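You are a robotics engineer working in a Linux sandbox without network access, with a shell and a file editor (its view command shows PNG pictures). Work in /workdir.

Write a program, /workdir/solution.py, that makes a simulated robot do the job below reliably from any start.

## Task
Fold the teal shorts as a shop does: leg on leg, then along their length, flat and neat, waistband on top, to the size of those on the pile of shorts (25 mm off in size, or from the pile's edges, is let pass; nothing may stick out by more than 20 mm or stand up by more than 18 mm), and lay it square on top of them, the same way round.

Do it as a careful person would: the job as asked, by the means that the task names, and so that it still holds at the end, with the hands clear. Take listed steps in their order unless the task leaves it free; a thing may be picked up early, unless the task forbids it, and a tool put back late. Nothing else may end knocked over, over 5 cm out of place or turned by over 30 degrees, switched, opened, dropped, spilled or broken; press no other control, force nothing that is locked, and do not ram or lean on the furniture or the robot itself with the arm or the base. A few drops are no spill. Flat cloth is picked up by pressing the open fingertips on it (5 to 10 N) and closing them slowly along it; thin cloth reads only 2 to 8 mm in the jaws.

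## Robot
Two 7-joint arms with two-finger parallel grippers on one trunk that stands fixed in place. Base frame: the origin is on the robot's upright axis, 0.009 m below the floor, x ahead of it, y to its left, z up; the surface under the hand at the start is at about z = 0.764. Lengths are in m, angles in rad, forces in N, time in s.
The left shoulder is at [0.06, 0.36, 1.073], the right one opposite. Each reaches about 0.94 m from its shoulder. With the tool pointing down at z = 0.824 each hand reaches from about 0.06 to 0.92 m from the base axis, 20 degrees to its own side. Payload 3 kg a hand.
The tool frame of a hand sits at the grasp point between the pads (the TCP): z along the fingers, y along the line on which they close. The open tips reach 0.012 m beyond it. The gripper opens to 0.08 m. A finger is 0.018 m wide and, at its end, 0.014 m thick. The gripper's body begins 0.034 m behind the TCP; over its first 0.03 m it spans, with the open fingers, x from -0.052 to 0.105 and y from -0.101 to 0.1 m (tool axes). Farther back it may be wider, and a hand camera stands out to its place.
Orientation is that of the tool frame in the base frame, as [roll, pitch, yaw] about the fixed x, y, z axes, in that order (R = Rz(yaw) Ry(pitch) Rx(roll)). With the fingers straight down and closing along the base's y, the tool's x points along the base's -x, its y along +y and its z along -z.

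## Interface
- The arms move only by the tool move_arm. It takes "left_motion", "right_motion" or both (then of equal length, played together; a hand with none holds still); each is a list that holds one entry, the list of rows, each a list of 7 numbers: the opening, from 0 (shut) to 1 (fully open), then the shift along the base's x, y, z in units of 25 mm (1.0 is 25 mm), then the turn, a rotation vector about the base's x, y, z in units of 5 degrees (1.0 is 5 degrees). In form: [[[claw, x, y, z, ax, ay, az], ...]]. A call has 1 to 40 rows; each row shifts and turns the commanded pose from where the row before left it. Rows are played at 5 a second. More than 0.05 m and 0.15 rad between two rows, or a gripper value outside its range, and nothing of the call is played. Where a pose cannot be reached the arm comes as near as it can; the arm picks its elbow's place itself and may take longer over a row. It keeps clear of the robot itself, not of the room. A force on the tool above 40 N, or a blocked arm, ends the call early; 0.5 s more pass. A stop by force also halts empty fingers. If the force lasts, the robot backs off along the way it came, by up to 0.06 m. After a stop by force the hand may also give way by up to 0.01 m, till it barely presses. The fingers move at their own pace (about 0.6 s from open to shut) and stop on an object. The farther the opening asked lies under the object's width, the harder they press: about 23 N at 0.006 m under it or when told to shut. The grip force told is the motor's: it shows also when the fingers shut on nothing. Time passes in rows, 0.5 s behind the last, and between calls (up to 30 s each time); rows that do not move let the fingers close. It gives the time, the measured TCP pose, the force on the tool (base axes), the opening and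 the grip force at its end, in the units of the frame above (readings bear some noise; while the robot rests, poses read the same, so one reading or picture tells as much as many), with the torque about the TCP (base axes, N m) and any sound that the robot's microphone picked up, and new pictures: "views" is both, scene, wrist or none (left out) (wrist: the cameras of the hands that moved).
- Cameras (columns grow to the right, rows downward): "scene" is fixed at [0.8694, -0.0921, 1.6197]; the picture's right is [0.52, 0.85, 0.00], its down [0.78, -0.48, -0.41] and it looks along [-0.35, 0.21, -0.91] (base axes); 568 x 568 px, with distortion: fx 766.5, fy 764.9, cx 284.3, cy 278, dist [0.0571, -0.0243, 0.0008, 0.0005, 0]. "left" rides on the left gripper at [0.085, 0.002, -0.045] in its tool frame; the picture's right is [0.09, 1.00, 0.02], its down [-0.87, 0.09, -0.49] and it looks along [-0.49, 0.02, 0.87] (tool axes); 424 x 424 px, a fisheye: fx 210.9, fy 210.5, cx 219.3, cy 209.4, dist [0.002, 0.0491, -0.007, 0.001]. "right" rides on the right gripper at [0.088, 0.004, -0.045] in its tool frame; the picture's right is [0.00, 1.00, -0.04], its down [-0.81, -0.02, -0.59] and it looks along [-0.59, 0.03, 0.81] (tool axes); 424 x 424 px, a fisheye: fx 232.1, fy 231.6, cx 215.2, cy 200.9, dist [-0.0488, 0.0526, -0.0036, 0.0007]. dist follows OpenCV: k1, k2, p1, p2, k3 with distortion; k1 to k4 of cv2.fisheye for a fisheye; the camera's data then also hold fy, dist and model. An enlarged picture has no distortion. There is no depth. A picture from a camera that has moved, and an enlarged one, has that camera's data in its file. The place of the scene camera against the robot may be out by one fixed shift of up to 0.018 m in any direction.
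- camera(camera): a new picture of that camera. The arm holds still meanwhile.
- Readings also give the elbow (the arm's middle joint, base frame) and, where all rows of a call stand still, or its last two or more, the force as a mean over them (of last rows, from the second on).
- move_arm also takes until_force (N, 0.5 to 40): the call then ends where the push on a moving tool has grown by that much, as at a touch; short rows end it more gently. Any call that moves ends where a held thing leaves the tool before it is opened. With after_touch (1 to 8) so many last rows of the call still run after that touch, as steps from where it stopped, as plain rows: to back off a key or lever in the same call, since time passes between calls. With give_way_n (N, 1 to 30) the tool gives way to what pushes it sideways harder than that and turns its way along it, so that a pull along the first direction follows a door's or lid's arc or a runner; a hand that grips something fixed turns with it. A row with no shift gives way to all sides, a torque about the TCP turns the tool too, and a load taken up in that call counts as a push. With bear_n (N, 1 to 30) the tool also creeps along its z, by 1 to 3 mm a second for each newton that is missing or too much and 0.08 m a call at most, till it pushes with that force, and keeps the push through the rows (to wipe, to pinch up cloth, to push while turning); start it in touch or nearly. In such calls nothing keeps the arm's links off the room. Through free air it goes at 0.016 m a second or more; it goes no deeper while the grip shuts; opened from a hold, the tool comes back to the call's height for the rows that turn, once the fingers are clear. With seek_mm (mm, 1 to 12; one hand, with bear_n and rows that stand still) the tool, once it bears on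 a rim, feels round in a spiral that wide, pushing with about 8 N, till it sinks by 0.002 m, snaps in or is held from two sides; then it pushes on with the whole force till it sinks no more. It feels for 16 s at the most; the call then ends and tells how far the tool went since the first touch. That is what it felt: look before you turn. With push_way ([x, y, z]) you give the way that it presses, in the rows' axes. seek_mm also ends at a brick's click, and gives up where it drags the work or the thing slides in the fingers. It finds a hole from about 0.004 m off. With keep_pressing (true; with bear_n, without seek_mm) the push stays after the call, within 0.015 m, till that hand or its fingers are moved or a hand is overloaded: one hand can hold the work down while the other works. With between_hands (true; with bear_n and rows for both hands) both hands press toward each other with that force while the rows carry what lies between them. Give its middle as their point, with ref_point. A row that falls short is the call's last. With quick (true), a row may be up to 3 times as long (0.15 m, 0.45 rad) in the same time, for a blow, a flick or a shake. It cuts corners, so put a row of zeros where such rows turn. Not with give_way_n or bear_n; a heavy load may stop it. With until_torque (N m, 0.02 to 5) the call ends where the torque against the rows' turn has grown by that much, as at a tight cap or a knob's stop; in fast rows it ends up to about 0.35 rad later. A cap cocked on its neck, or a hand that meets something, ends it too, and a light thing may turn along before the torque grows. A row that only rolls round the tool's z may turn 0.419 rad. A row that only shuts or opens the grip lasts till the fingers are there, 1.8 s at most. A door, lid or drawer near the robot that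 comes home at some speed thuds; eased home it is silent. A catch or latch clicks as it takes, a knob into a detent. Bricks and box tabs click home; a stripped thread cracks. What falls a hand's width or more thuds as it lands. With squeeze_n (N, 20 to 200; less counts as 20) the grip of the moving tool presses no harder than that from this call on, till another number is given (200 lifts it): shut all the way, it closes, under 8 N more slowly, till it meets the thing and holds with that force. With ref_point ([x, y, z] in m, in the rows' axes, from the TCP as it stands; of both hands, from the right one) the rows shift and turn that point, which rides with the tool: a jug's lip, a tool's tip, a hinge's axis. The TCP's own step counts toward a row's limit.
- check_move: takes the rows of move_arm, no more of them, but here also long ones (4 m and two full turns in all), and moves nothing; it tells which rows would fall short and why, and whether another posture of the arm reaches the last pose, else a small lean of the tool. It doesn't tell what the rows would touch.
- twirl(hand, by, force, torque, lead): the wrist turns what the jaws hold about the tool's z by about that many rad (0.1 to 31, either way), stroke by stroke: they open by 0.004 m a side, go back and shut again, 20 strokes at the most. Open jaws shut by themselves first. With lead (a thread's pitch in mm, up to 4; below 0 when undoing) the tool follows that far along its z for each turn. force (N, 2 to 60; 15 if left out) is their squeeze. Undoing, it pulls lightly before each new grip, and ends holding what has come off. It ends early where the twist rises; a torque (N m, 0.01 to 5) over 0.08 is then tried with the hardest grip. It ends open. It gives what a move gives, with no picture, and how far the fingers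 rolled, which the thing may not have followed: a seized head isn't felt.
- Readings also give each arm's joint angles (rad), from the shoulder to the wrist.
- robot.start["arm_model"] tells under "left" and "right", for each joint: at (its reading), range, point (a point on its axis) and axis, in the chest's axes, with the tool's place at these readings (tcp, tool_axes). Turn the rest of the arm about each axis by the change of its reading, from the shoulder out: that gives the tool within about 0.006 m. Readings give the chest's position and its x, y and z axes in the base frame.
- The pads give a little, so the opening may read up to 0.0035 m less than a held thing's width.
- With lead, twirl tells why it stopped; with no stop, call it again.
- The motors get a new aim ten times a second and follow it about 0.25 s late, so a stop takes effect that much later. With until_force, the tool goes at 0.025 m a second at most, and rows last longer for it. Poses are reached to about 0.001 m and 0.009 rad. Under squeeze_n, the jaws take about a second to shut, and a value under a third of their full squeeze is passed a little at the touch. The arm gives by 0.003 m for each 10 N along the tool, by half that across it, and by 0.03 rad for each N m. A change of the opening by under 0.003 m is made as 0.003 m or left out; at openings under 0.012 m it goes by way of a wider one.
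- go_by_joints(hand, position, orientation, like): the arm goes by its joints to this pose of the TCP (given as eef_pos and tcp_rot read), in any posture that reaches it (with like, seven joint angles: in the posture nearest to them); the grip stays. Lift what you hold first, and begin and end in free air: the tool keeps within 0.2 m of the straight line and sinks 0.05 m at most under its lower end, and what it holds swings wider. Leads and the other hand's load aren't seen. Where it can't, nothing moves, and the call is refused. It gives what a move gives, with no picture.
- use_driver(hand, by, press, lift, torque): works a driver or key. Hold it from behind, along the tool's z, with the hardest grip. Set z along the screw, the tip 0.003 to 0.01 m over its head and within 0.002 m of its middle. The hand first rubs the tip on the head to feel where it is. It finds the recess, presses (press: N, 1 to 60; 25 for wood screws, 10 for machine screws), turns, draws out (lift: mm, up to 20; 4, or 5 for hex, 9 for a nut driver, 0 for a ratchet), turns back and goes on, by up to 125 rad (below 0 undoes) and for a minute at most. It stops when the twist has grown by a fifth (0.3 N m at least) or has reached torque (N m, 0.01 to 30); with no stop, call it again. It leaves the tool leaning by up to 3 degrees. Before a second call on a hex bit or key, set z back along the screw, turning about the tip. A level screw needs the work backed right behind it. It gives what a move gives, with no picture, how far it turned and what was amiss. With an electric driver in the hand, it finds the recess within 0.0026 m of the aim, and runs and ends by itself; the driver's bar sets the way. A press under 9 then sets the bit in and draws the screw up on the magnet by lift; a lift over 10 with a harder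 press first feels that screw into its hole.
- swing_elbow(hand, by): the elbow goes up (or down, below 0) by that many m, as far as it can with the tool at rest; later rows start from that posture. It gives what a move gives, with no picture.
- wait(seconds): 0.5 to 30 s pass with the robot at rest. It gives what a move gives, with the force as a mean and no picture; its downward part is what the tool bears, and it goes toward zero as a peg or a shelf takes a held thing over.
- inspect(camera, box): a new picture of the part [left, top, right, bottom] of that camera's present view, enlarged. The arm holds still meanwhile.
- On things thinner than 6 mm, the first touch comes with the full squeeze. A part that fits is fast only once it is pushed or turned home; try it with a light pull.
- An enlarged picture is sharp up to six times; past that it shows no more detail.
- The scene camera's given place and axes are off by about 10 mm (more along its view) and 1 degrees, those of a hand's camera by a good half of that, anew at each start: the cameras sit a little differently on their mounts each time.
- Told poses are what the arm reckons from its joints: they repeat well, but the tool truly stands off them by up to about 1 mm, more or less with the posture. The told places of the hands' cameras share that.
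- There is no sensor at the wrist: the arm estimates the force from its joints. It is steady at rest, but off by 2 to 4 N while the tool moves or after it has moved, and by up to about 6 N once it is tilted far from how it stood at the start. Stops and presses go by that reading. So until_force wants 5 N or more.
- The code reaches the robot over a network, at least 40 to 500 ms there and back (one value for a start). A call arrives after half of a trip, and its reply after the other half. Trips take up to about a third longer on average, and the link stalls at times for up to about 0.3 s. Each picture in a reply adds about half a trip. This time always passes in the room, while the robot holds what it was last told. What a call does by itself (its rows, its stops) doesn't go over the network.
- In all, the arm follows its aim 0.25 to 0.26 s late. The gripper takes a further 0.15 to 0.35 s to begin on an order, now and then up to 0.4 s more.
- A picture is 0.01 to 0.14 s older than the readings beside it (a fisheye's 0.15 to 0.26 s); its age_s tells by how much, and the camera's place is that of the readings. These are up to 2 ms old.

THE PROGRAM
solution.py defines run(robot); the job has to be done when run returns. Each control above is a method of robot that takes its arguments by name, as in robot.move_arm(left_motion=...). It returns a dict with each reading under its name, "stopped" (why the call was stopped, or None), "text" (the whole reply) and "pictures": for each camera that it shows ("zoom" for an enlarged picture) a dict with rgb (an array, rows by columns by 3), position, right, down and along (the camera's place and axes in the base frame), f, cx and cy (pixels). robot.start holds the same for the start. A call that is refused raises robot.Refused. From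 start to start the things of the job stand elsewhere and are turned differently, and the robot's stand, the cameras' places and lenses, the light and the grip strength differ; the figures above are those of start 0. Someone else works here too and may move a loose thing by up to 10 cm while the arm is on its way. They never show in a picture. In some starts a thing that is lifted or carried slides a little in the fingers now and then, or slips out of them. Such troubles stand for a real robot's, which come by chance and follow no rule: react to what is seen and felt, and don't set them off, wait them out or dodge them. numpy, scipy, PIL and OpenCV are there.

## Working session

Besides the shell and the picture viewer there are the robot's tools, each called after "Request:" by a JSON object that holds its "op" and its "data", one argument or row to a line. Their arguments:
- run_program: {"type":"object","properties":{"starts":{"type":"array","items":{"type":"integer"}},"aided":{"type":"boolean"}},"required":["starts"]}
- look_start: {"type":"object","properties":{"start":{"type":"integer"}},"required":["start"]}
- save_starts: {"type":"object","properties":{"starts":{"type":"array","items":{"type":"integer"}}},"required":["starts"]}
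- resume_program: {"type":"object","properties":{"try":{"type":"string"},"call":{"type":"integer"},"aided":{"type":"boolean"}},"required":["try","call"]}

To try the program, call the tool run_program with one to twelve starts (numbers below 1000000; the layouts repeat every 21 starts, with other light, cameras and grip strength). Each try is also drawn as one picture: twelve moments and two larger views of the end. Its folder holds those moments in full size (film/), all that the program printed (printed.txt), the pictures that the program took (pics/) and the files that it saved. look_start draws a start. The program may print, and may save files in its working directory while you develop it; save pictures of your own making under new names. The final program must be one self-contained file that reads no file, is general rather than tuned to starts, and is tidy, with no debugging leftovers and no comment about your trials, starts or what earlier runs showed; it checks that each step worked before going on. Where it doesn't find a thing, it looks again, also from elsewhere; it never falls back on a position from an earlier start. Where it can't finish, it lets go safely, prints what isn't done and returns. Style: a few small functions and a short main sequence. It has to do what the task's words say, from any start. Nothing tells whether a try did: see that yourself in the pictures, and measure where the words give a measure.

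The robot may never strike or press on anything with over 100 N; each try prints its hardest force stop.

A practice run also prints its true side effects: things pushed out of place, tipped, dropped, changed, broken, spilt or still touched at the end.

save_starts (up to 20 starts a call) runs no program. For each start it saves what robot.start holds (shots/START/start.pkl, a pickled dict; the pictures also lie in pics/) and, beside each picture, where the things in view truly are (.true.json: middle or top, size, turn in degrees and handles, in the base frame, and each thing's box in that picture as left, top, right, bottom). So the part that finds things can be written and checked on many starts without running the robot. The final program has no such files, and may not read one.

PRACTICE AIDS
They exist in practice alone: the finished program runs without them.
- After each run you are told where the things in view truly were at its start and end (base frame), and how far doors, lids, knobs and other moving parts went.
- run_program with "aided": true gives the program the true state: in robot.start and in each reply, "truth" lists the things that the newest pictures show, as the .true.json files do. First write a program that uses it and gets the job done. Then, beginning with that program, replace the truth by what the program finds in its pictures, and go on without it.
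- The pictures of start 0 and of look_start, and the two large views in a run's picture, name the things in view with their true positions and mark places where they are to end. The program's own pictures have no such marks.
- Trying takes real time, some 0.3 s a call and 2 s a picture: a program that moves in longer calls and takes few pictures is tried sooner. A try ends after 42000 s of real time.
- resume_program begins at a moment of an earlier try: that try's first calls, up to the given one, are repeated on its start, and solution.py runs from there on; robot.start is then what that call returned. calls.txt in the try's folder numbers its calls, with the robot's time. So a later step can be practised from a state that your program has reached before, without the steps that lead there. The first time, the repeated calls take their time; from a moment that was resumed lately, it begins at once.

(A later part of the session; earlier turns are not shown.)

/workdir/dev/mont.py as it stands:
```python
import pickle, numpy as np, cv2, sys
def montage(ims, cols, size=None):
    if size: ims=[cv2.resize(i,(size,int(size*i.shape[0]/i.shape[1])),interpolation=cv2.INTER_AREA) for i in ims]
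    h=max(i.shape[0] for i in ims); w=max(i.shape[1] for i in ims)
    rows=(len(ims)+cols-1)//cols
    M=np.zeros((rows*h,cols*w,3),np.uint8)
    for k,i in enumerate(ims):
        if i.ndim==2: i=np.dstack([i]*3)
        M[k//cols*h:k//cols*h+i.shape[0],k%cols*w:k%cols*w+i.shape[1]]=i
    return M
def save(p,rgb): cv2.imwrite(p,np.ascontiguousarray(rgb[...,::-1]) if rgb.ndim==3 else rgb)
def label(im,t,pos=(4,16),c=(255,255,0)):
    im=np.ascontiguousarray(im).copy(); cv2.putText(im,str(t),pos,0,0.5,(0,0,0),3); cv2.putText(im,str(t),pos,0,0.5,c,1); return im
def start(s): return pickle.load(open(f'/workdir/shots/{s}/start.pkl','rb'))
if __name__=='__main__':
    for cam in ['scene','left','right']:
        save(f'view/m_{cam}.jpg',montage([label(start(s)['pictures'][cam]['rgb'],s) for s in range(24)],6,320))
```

View /workdir/view/m_scene.jpg

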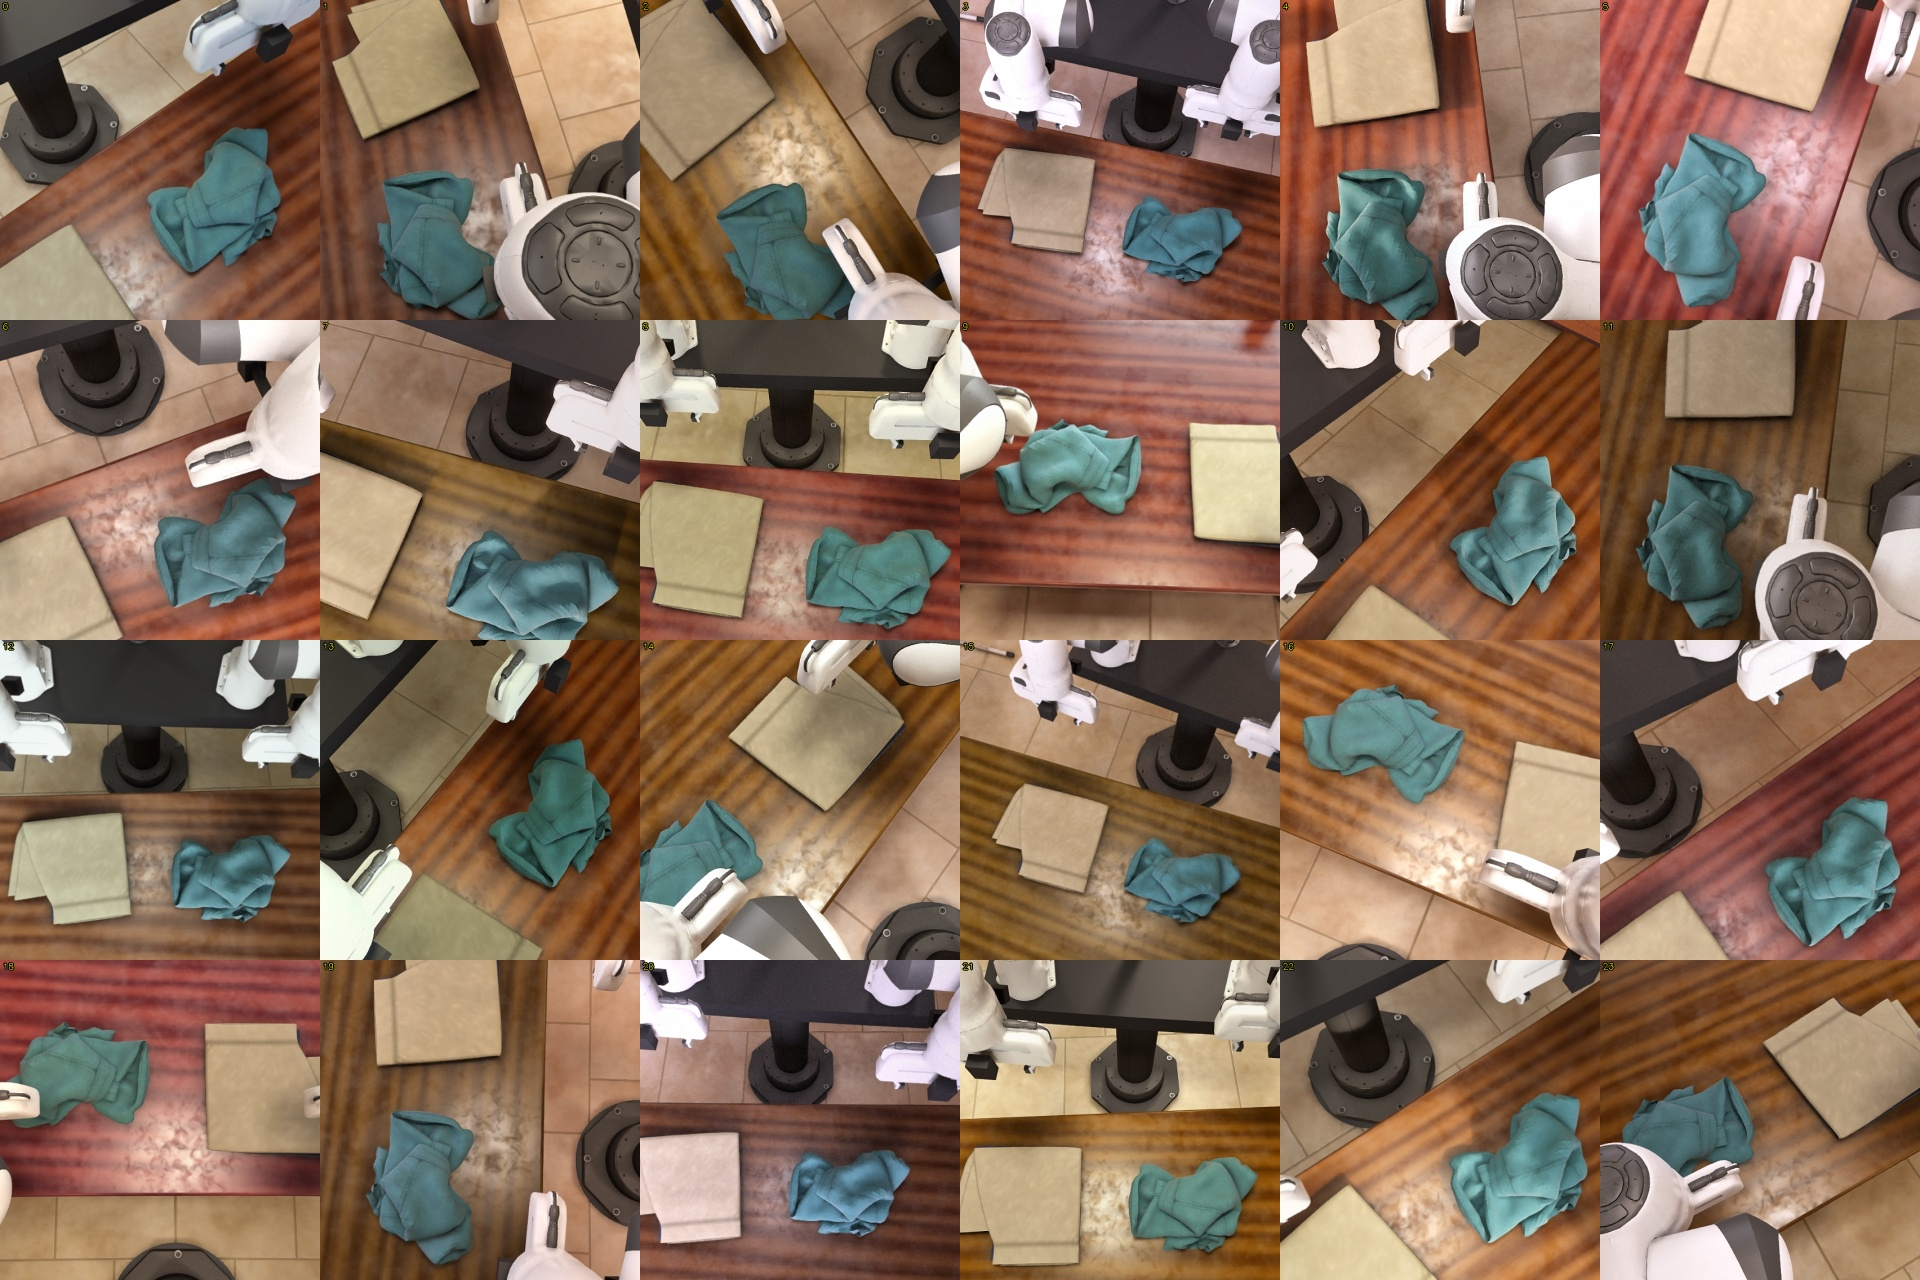

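View /workdir/view/m_right.jpg

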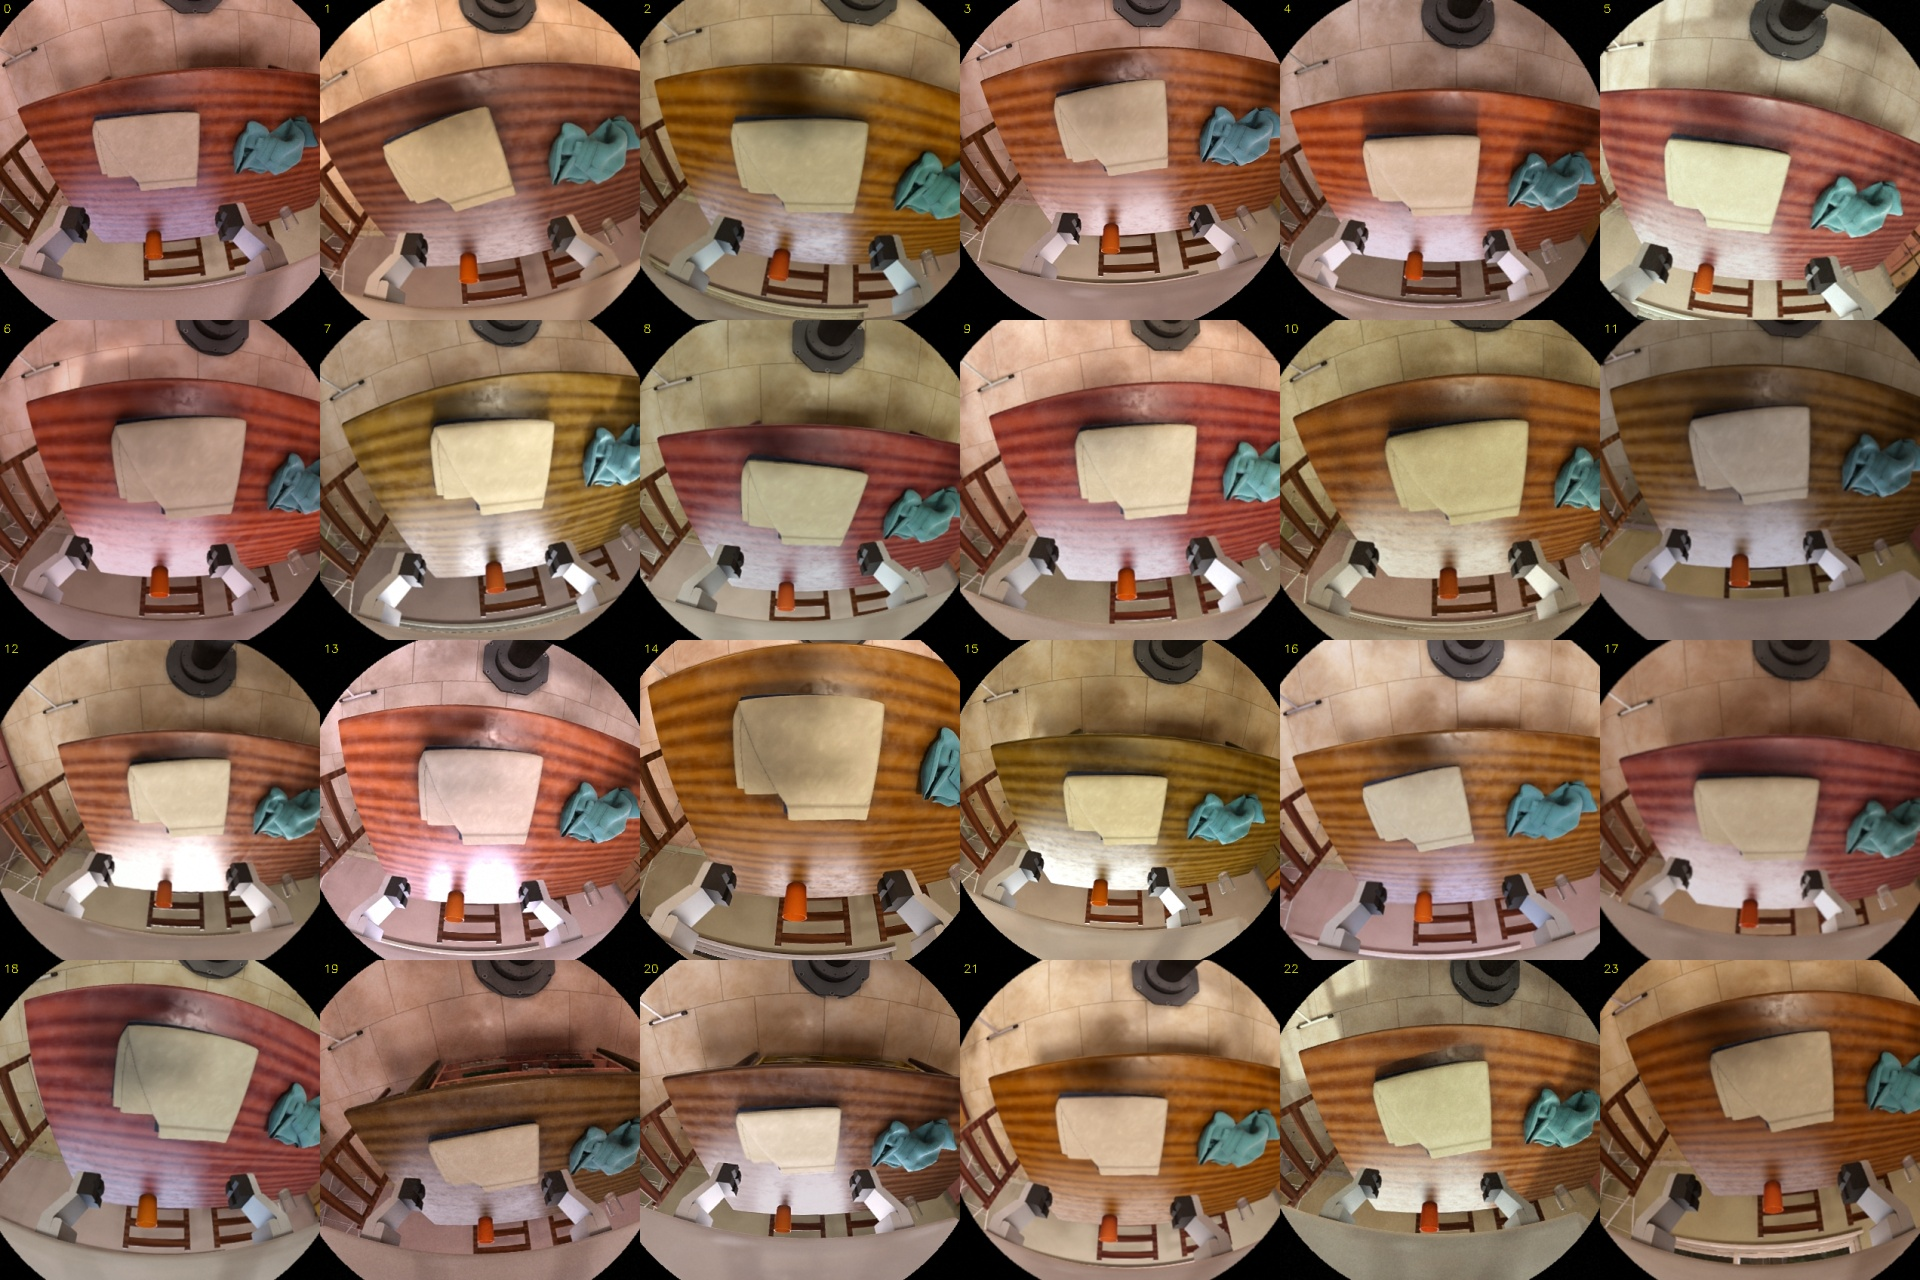

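View /workdir/view/m_left.jpg

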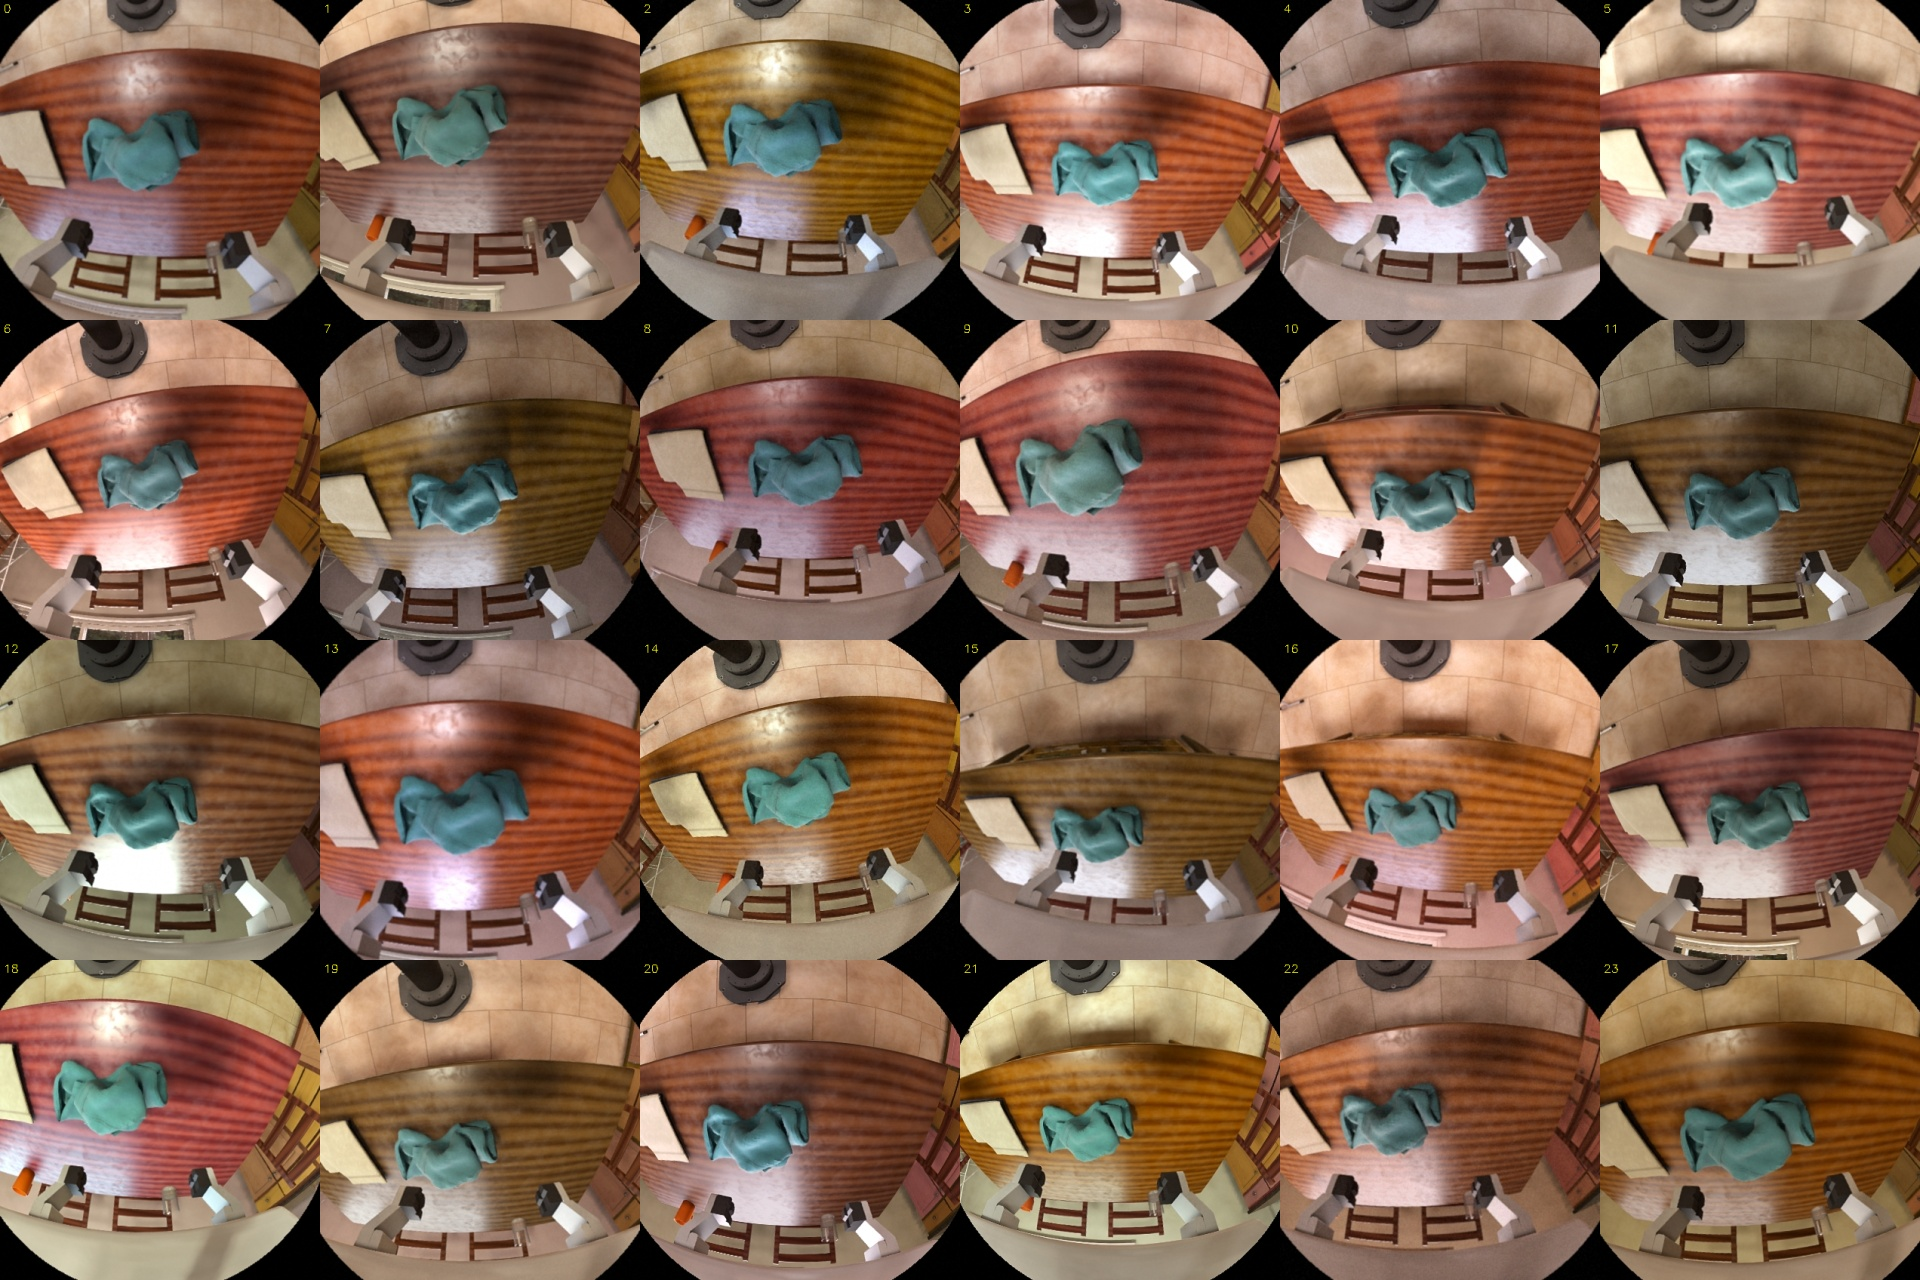

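```bash
cd /workdir; cat > solution.py <<'E'
import numpy as np, time, pickle, os, sys
def run(robot):
    print(os.getcwd(), os.cpu_count())
    print([a for a in dir(robot) if not a.startswith('_')])
    print(robot.start.get('truth'))
    t=time.time()
    r=robot.inspect(camera='scene',box=[250,215,510,495]); print(r['text'], time.time()-t)
    print({k:v for k,v in r['pictures']['zoom'].items() if k!='rgb'}, r['pictures']['zoom']['rgb'].shape, r.keys())
    r=robot.inspect(camera='left',box=[100,115,275,290]); print(r['text'], time.time()-t)
    print({k:v for k,v in r['pictures']['zoom'].items() if k!='rgb'}, r['pictures']['zoom']['rgb'].shape)
    r=robot.inspect(camera='right',box=[300,130,424,254]); print(r['text'], time.time()-t)
    r=robot.inspect(camera='right',box=[110,115,280,285]); print(r['text'], time.time()-t)
    rows=[[1,0.6,0,0,0,-0.6,0]]*10
    r=robot.move_arm(left_motion=[rows],right_motion=[rows],views='both'); print(r['text'], time.time()-t)
    print(r.keys())
    r=robot.wait(seconds=5); print(r['text'], time.time()-t)
E
```

```text
(no output)
```

Request:
{"op": "run_program", "data": {
  "starts": [0],
  "aided": true
}}

```text
start 0: the program ran to its end; ended at 10 s after 6 calls; force stops 0; side effects: none; picture: runs/004_start0/film.png
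truly, at the start (base frame, m): teal shorts middle [0.714, 0.171, 0.796], its own corners (two of the hem, then the upper outer ends) [[0.661, 0.204, 0.765], [0.694, 0.098, 0.765], [0.673, 0.078, 0.789], [0.618, 0.202, 0.768]], the middle of its top edge [0.716, 0.085, 0.809], 19% lying open; folded beige shorts middle [0.74, -0.243, 0.787]; folded blue shorts middle [0.736, -0.25, 0.771]
truly, at the end (base frame, m): teal shorts middle [0.714, 0.171, 0.796], its own corners (two of the hem, then the upper outer ends) [[0.661, 0.204, 0.765], [0.694, 0.098, 0.765], [0.673, 0.078, 0.789], [0.618, 0.202, 0.768]], the middle of its top edge [0.716, 0.085, 0.809], 19% lying open; folded beige shorts middle [0.74, -0.243, 0.787]; folded blue shorts middle [0.736, -0.25, 0.771]
rray([0.5199, 0.2284, 1.139 ]), 'right': array([-0.0867,  0.996 , -0.0213]), 'down': array([0.8685, 0.086 , 0.4882]), 'along': array([ 0.4881,  0.0239, -0.8725]), 'f': 429.9, 'cx': 295.1, 'cy': 230.5, 'age_s': 0.235} (424, 424, 3)
1.93 times; it has an f, cx and cy of its own 1.5473194122314453
2.17 times; it has an f, cx and cy of its own 2.2214982509613037
t: 3.9
left_eef_pos: [0.7548, 0.226, 1.0922]
left_tcp_rot: [3.14, 0.519, -3.139]
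left_contact_force: [1.5, 0.2, 0.3]
left_moment: [0.03, 0.1, -0.13]
left_width: 0.0799
left_gripper_force: 0.0
left_joint angles: [0.169, 0.255, 0.03, 1.857, -0.213, 0.531, 0.356]
left_elbow: [0.2172, 0.3309, 1.358]
right_eef_pos: [0.6744, -0.2251, 1.1336]
right_tcp_rot: [3.137, 0.525, 3.136]
right_contact_force: [1.3, -1.1, 1.5]
right_moment: [0.17, 0.27, -0.11]
right_width: 0.0799
right_gripper_force: 0.0
right_joint angles: [0.093, -0.016, 0.134, 2.107, -0.209, 0.546, 0.382]
right_elbow: [0.1351, -0.342, 1.3899]
left joints allow a turn about the tool's z of: [4.189, -2.443]
right joints allow a turn about the tool's z of: [1.571, -4.014]
chest position: [0.0, -0.0001, 1.0731]
chest axes: [[1.0, 0.0, 0.0002], [0.0, 1.0, 0.0], [-0.0002, 0.0, 1.0]] 4.790711402893066
dict_keys(['stopped', 'text', 't', 'left_eef_pos', 'left_tcp_rot', 'left_contact_force', 'left_moment', 'left_width', 'left_gripper_force', 'left_joint angles', 'left_elbow', 'right_eef_pos', 'right_tcp_rot', 'right_contact_force', 'right_moment', 'right_width', 'right_gripper_force', 'right_joint angles', 'right_elbow', "left joints allow a turn about the tool's z of", "right joints allow a turn about the tool's z of", 'chest position', 'chest axes', 'truth', 'pictures'])
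t: 9.9
left_eef_pos: [0.7549, 0.226, 1.0918]
left_tcp_rot: [3.14, 0.519, -3.139]
left_contact_force: [1.6, 0.6, -0.5]
left_mean force: [1.56, 0.58, -0.47]
left_moment: [-0.06, 0.08, -0.18]
left_width: 0.0799
left_gripper_force: 0.1
left_joint angles: [0.169, 0.255, 0.03, 1.859, -0.213, 0.531, 0.356]
left_elbow: [0.2172, 0.3309, 1.358]
right_eef_pos: [0.6743, -0.2251, 1.1334]
right_tcp_rot: [3.137, 0.525, 3.136]
right_contact_force: [1.6, -1.0, 1.7]
right_mean force: [1.59, -0.78, 1.71]
right_moment: [0.1, 0.29, -0.08]
right_width: 0.0799
right_gripper_force: 0.1
right_joint angles: [0.093, -0.017, 0.134, 2.108, -0.209, 0.545, 0.38]
right_elbow: [0.1351, -0.342, 1.3899]
chest position: [0.0002, -0.0001, 1.0731]
chest axes: [[1.0, 0.0, 0.0], [0.0, 1.0, 0.0], [0.0, 0.0, 1.0]] 7.652734994888306
```

```bash
cd /workdir; ls -R runs/004_start0; head -c 2500 runs/004_start0/printed.txt; cat runs/004_start0/calls.txt; python3 - <<'E'
import sys; sys.path.insert(0,'dev')
from mont import *
import glob
save('view/a.jpg',montage([cv2.resize(cv2.imread(f)[...,::-1],(640,640),interpolation=cv2.INTER_CUBIC) for f in sorted(glob.glob('runs/004_start0/pics/*.png')) if '000_' not in f and 'scene' not in f],3))
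E
```

```text
runs/004_start0:
calls.txt
film
film.png
pics
printed.txt
solution.py

runs/004_start0/film:
00_0s.png
01_0s.png
02_4s.png
03_4s.png
04_4s.png
05_4s.png
06_10s.png
07_10s.png
08_10s.png
09_10s.png
10_10s.png
11_10s.png

runs/004_start0/pics:
000_left.json
000_left.png
000_right.json
000_right.png
000_scene.json
000_scene.png
001_zoom.json
001_zoom.png
002_zoom.json
002_zoom.png
003_zoom.json
003_zoom.png
004_zoom.json
004_zoom.png
005_left.json
005_left.png
005_right.json
005_right.png
005_scene.json
005_scene.png
/workdir/runs/004_start0 2
['Refused', 'start']
[{'name': 'teal shorts', 'centre': [0.714, 0.171, 0.796], 'corners': [[0.602, 0.278, 0.773], [0.64, 0.036, 0.781], [0.8, 0.028, 0.807], [0.759, 0.271, 0.779]], 'top_z': 0.859, 'own_corners': [[0.661, 0.204, 0.765], [0.694, 0.098, 0.765], [0.673, 0.078, 0.789], [0.618, 0.202, 0.768]], 'lies_open': 0.19, 'neck': [0.716, 0.085, 0.809]}, {'name': 'folded beige shorts', 'centre': [0.74, -0.243, 0.787], 'corners': [[0.62, -0.385, 0.787], [0.813, -0.396, 0.794], [0.867, -0.093, 0.793], [0.602, -0.114, 0.793]], 'top_z': 0.795}, {'name': 'folded blue shorts', 'centre': [0.736, -0.25, 0.771], 'corners': [[0.611, -0.384, 0.764], [0.802, -0.405, 0.779], [0.868, -0.106, 0.778], [0.605, -0.115, 0.778]], 'top_z': 0.779}]
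2.03 times; it has an f, cx and cy of its own 0.5647635459899902
{'position': array([ 0.8694, -0.0921,  1.6197]), 'right': array([0.5229, 0.8524, 0.    ]), 'down': array([ 0.7777, -0.4771, -0.4094]), 'along': array([-0.349 ,  0.2141, -0.9124]), 'f': 1557.9, 'cx': 90.7, 'cy': 128.1, 'age_s': 0.049} (568, 568, 3) dict_keys(['stopped', 'text', '2.03 times; it has an f, cx and cy of its own', 'truth', 'pictures'])
2.04 times; it has an f, cx and cy of its own 1.0462653636932373
{'position': array([0.5199, 0.2284, 1.139 ]), 'right': array([-0.0867,  0.996 , -0.0213]), 'down': array([0.8685, 0.086 , 0.4882]), 'along': array([ 0.4881,  0.0239, -0.8725]), 'f': 429.9, 'cx': 295.1, 'cy': 230.5, 'age_s': 0.235} (424, 424, 3)
1.93 times; it has an f, cx and cy of its own 1.5473194122314453
2.17 times; it has an f, cx and cy of its own 2.2214982509613037
t: 3.9
left_eef_pos: [0.7548, 0.226, 1.0922]
left_tcp_rot: [3.14, 0.519, -3.139]
left_contact_force: [1.5, 0.2, 0.3]
left_moment: [0.03, 0.1, -0.13]
left_width: 0.0799
left_gripper_force: 0.0
left_joint angles: [0.169, 0.255, 0.03, 1.857, -0.213, 0.531, 0.356]
left_elbow: [0.2172, 0.3309, 1.358]
right_eef_pos: [0.6744, -0.2251, 1.1336]
right_tcp_rot: [3.137, 0.525, 3.136]
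right_contact_force: [1.3, -1.1, 1.5]
right_moment: [0.17, 0.27, -0.11]
right_width: 0.0799
right_gripper_force: 0.0
right_joint angles: [0.093, -0.016, 0.134, 2.107, -0.209, 0.546, 0.382]
right_elbow: [0.1351, -0.342, 1.3899]
left joints allow a turn about the tool's z of: [4.189, -2.443]
right joints allow a turn about the tool's z of: [1.571, -4.014]
chest position: [0.0, -0.0001, 1.0731]
chest axes: [[1.0, 0.0, 0.0002], [0.0, 1.0, 0.0], [-0.0002, 0.0, 1.0]] 4.790711402893066
dict_keys(['stopped', '1 0.1 s inspect
2 0.4 s inspect
3 0.7 s inspect
4 1.1 s inspect
5 3.9 s move_arm
6 9.9 s wait
```

View /workdir/view/a.jpg

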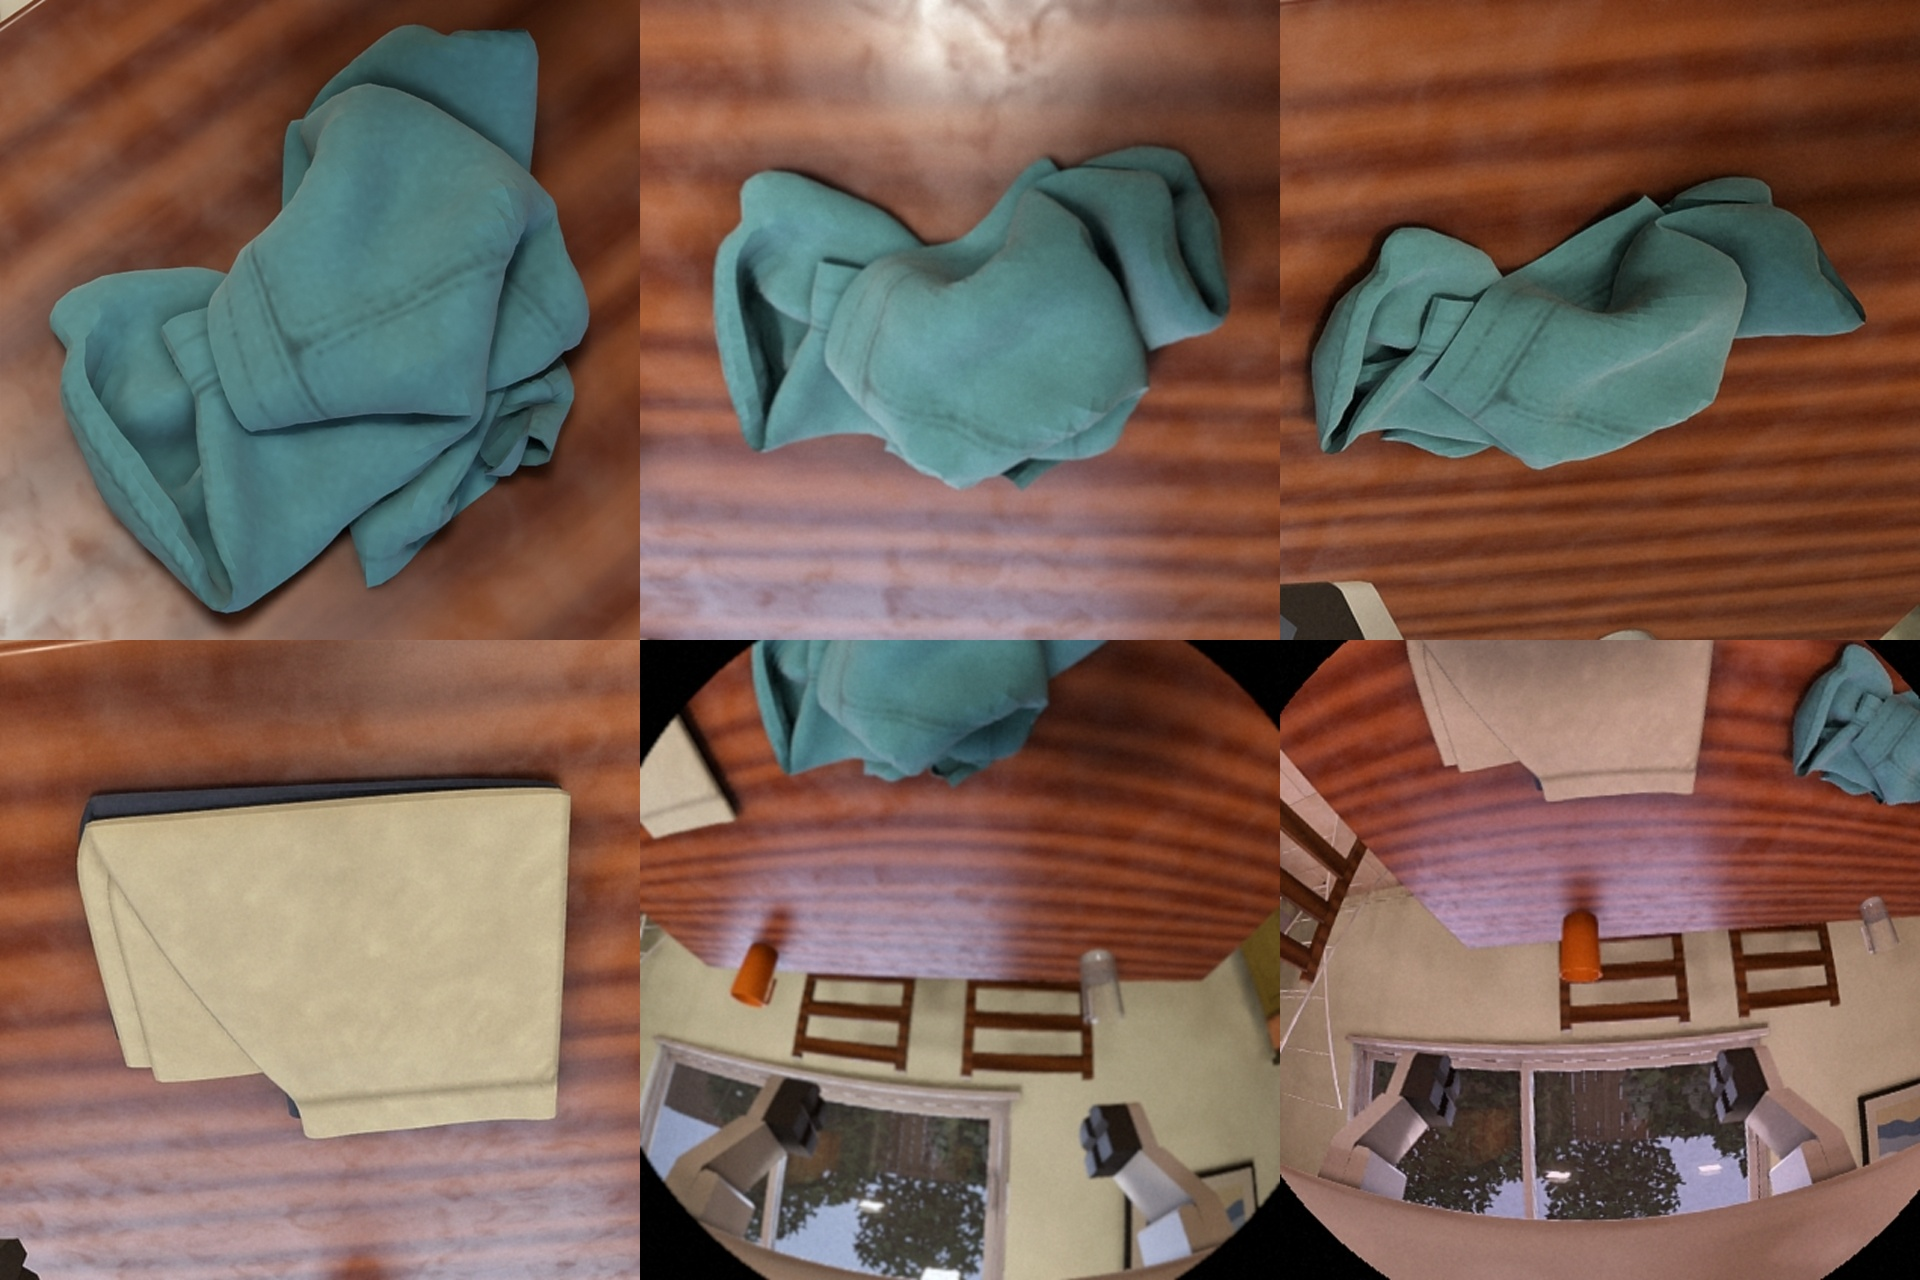

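View /workdir/runs/004_start0/film.png

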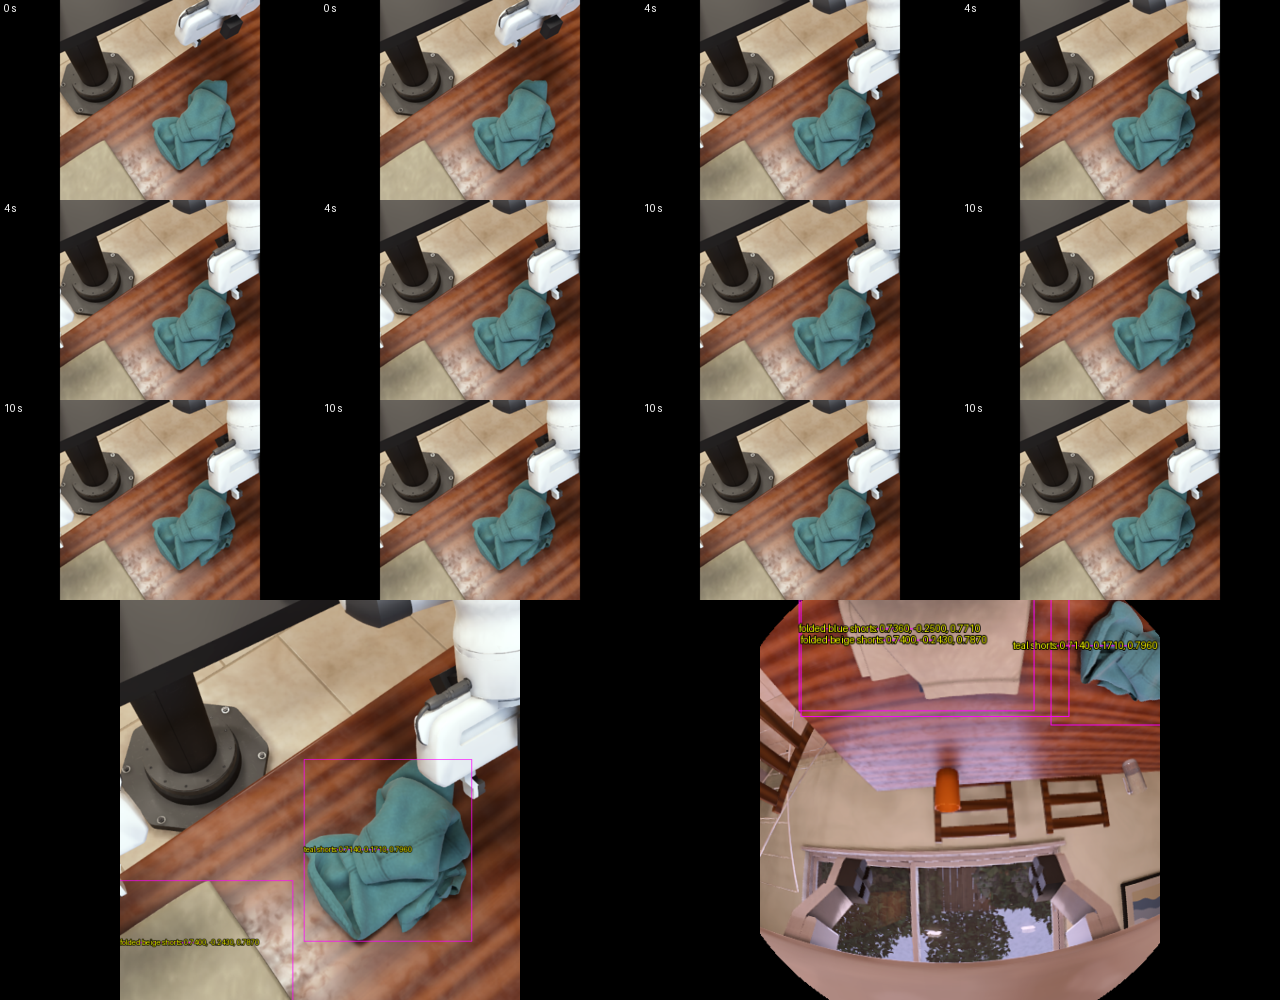

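```bash
cd /workdir; cat > dev/lib.py <<'E'
import numpy as np, cv2, time, pickle
from scipy.spatial.transform import Rotation as Rot
HANDS=('left','right')
DOWN=Rot.from_matrix([[-1,0,0],[0,1,0],[0,0,-1]])
def project(pic,P):
    d=np.asarray(P,float)-pic['position']
    x,y,z=d@pic['right'],d@pic['down'],d@pic['along']
    k=pic.get('dist'); fy=pic.get('fy',pic['f'])
    if pic.get('model')=='fisheye':
        r=np.hypot(x,y)+1e-9; t=np.arctan2(r,z)
        s=t*(1+k[0]*t**2+k[1]*t**4+k[2]*t**6+k[3]*t**8)/r
        u,v=x*s,y*s; ok=t<1.3
    else:
        ok=z>1e-3; z=np.where(ok,z,1); u,v=x/z,y/z
        if k is not None:
            q=u*u+v*v; ok=ok&(q<1); s=1+k[0]*q+k[1]*q*q+k[4]*q**3
            u,v=u*s+2*k[2]*u*v+k[3]*(q+2*u*u), v*s+k[2]*(q+2*v*v)+2*k[3]*u*v
    return np.stack([np.where(ok,u*pic['f']+pic['cx'],-1e4),np.where(ok,v*fy+pic['cy'],-1e4)],-1)
def rays(pic,uv):
    uv=np.asarray(uv,float).reshape(-1,1,2)
    K=np.array([[pic['f'],0,pic['cx']],[0,pic.get('fy',pic['f']),pic['cy']],[0,0,1]])
    if pic.get('model')=='fisheye': n=cv2.fisheye.undistortPoints(uv,K,np.asarray(pic['dist'],float))
    else: n=cv2.undistortPoints(uv,K,np.asarray(pic.get('dist',np.zeros(5)),float))
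    n=n.reshape(-1,2)
    d=n[:,:1]*pic['right']+n[:,1:]*pic['down']+pic['along']
    return d/np.linalg.norm(d,axis=1,keepdims=True)
def on_plane(pic,uv,z):
    d=rays(pic,uv); return pic['position']+d*((z-pic['position'][2])/d[:,2:])
def ortho(pic,z,x=(0.3,1.3),y=(-0.7,0.9),res=0.002):
    "up = +x, left = +y"
    X,Y=np.meshgrid(np.arange(x[1],x[0],-res),np.arange(y[1],y[0],-res),indexing='ij')
    uv=project(pic,np.stack([X,Y,np.full_like(X,z)],-1)).astype(np.float32)
    return cv2.remap(np.ascontiguousarray(pic['rgb']),uv[...,0],uv[...,1],cv2.INTER_CUBIC)
def grid(im,x,y,res,step=0.1):
    im=np.ascontiguousarray(im)
    for a in np.arange(np.ceil(x[0]/step)*step,x[1],step):
        for b in np.arange(np.ceil(y[0]/step)*step,y[1],step):
            cv2.drawMarker(im,(int((y[1]-b)/res),int((x[1]-a)/res)),(255,255,255),0,5)
        cv2.putText(im,f'{a:.2f}',(2,int((x[1]-a)/res)),0,0.4,(255,255,0))
    for b in np.arange(np.ceil(y[0]/step)*step,y[1],step): cv2.putText(im,f'{b:.2f}',(int((y[1]-b)/res)-10,12),0,0.4,(255,255,0))
    return im
def loadpic(p):
    import json
    d={k:(np.array(v) if isinstance(v,list) else v) for k,v in json.load(open(p[:-4]+'.json')).items()}
    d['rgb']=np.ascontiguousarray(cv2.imread(p)[...,::-1]); return d
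E
python3 - <<'E'
import sys; sys.path.insert(0,'dev')
from mont import *; from lib import *
ims=[]
for s in [0,1,12,14,15,8]:
    p=start(s)['pictures']; x=(0.3,1.4);y=(-0.8,1.1)
    import json
    z=[t for t in json.load(open(f'shots/{s}/pics/000_left.true.json'))['things']][0]['top_z']-0.095
    a=ortho(p['left'],z,x,y,.003); b=ortho(p['right'],z,x,y,.003); k=int(1.1/.003); a[:,k:]=b[:,k:]
    ims.append(grid(a,x,y,.003))
save('view/a.jpg',montage(ims,2))
for s in range(21):
    th={}
    for c in ['scene','left','right']:
        for t in json.load(open(f'/workdir/shots/{s}/pics/000_{c}.true.json'))['things']: th[t['name']]=t
    t=th['teal shorts']; c=np.array(t['own_corners']); d=c[3]-c[2]; b=np.array(th['folded beige shorts']['corners'])
    print(s,np.round(np.degrees(np.arctan2(d[1],d[0])),1),np.linalg.norm(d).round(4),b[:,:2].tolist(), np.linalg.norm(b-np.roll(b,1,0),axis=1).round(3))
E
```

```text
0 113.9 0.1373 [[0.62, -0.385], [0.813, -0.396], [0.867, -0.093], [0.602, -0.114]] [0.272 0.193 0.308 0.266]
1 111.6 0.1372 [[0.554, -0.192], [0.617, -0.456], [0.81, -0.435], [0.811, -0.127]] [0.265 0.271 0.194 0.308]
2 109.0 0.137 [[0.575, -0.089], [0.607, -0.359], [0.801, -0.361], [0.838, -0.055]] [0.265 0.272 0.194 0.308]
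3 108.8 0.1379 [[0.53, -0.102], [0.558, -0.373], [0.752, -0.377], [0.794, -0.072]] [0.266 0.273 0.194 0.308]
4 112.2 0.1366 [[0.581, -0.009], [0.611, -0.279], [0.805, -0.281], [0.844, 0.025]] [0.265 0.272 0.194 0.308]
5 103.2 0.1372 [[0.541, -0.085], [0.525, -0.356], [0.715, -0.391], [0.806, -0.097]] [0.265 0.272 0.193 0.308]
6 110.3 0.137 [[0.551, -0.133], [0.583, -0.403], [0.776, -0.403], [0.813, -0.097]] [0.264 0.272 0.193 0.308]
7 114.5 0.1368 [[0.598, -0.344], [0.79, -0.367], [0.862, -0.067], [0.597, -0.072]] [0.272 0.194 0.309 0.265]
8 104.4 0.1379 [[0.51, -0.31], [0.696, -0.362], [0.812, -0.076], [0.549, -0.041]] [0.272 0.193 0.309 0.265]
9 112.0 0.1375 [[0.587, -0.111], [0.606, -0.382], [0.799, -0.393], [0.851, -0.089]] [0.265 0.272 0.193 0.308]
10 112.2 0.1366 [[0.59, -0.049], [0.63, -0.317], [0.824, -0.312], [0.851, -0.005]] [0.265 0.271 0.194 0.308]
11 108.8 0.1379 [[0.569, -0.057], [0.607, -0.326], [0.801, -0.323], [0.831, -0.016]] [0.265 0.272 0.194 0.308]
12 110.7 0.1374 [[0.5, -0.012], [0.536, -0.281], [0.729, -0.28], [0.762, 0.027]] [0.265 0.271 0.193 0.309]
13 105.4 0.1375 [[0.549, -0.099], [0.548, -0.371], [0.74, -0.396], [0.815, -0.097]] [0.266 0.272 0.194 0.308]
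14 111.6 0.1372 [[0.581, -0.262], [0.773, -0.28], [0.838, 0.022], [0.573, 0.01]] [0.272 0.193 0.309 0.265]
15 113.5 0.1369 [[0.615, -0.109], [0.652, -0.379], [0.846, -0.376], [0.877, -0.069]] [0.265 0.273 0.194 0.309]
16 107.6 0.137 [[0.577, -0.144], [0.619, -0.413], [0.812, -0.407], [0.839, -0.1]] [0.266 0.272 0.193 0.308]
17 113.5 0.1369 [[0.597, -0.008], [0.622, -0.278], [0.815, -0.284], [0.86, 0.02]] [0.264 0.271 0.193 0.307]
18 103.2 0.1372 [[0.566, -0.082], [0.542, -0.353], [0.731, -0.394], [0.83, -0.102]] [0.265 0.272 0.194 0.308]
19 111.5 0.1381 [[0.589, -0.118], [0.633, -0.386], [0.826, -0.379], [0.85, -0.071]] [0.265 0.272 0.193 0.309]
20 110.7 0.1374 [[0.601, -0.072], [0.636, -0.342], [0.829, -0.341], [0.864, -0.035]] [0.266 0.272 0.193 0.308]
```

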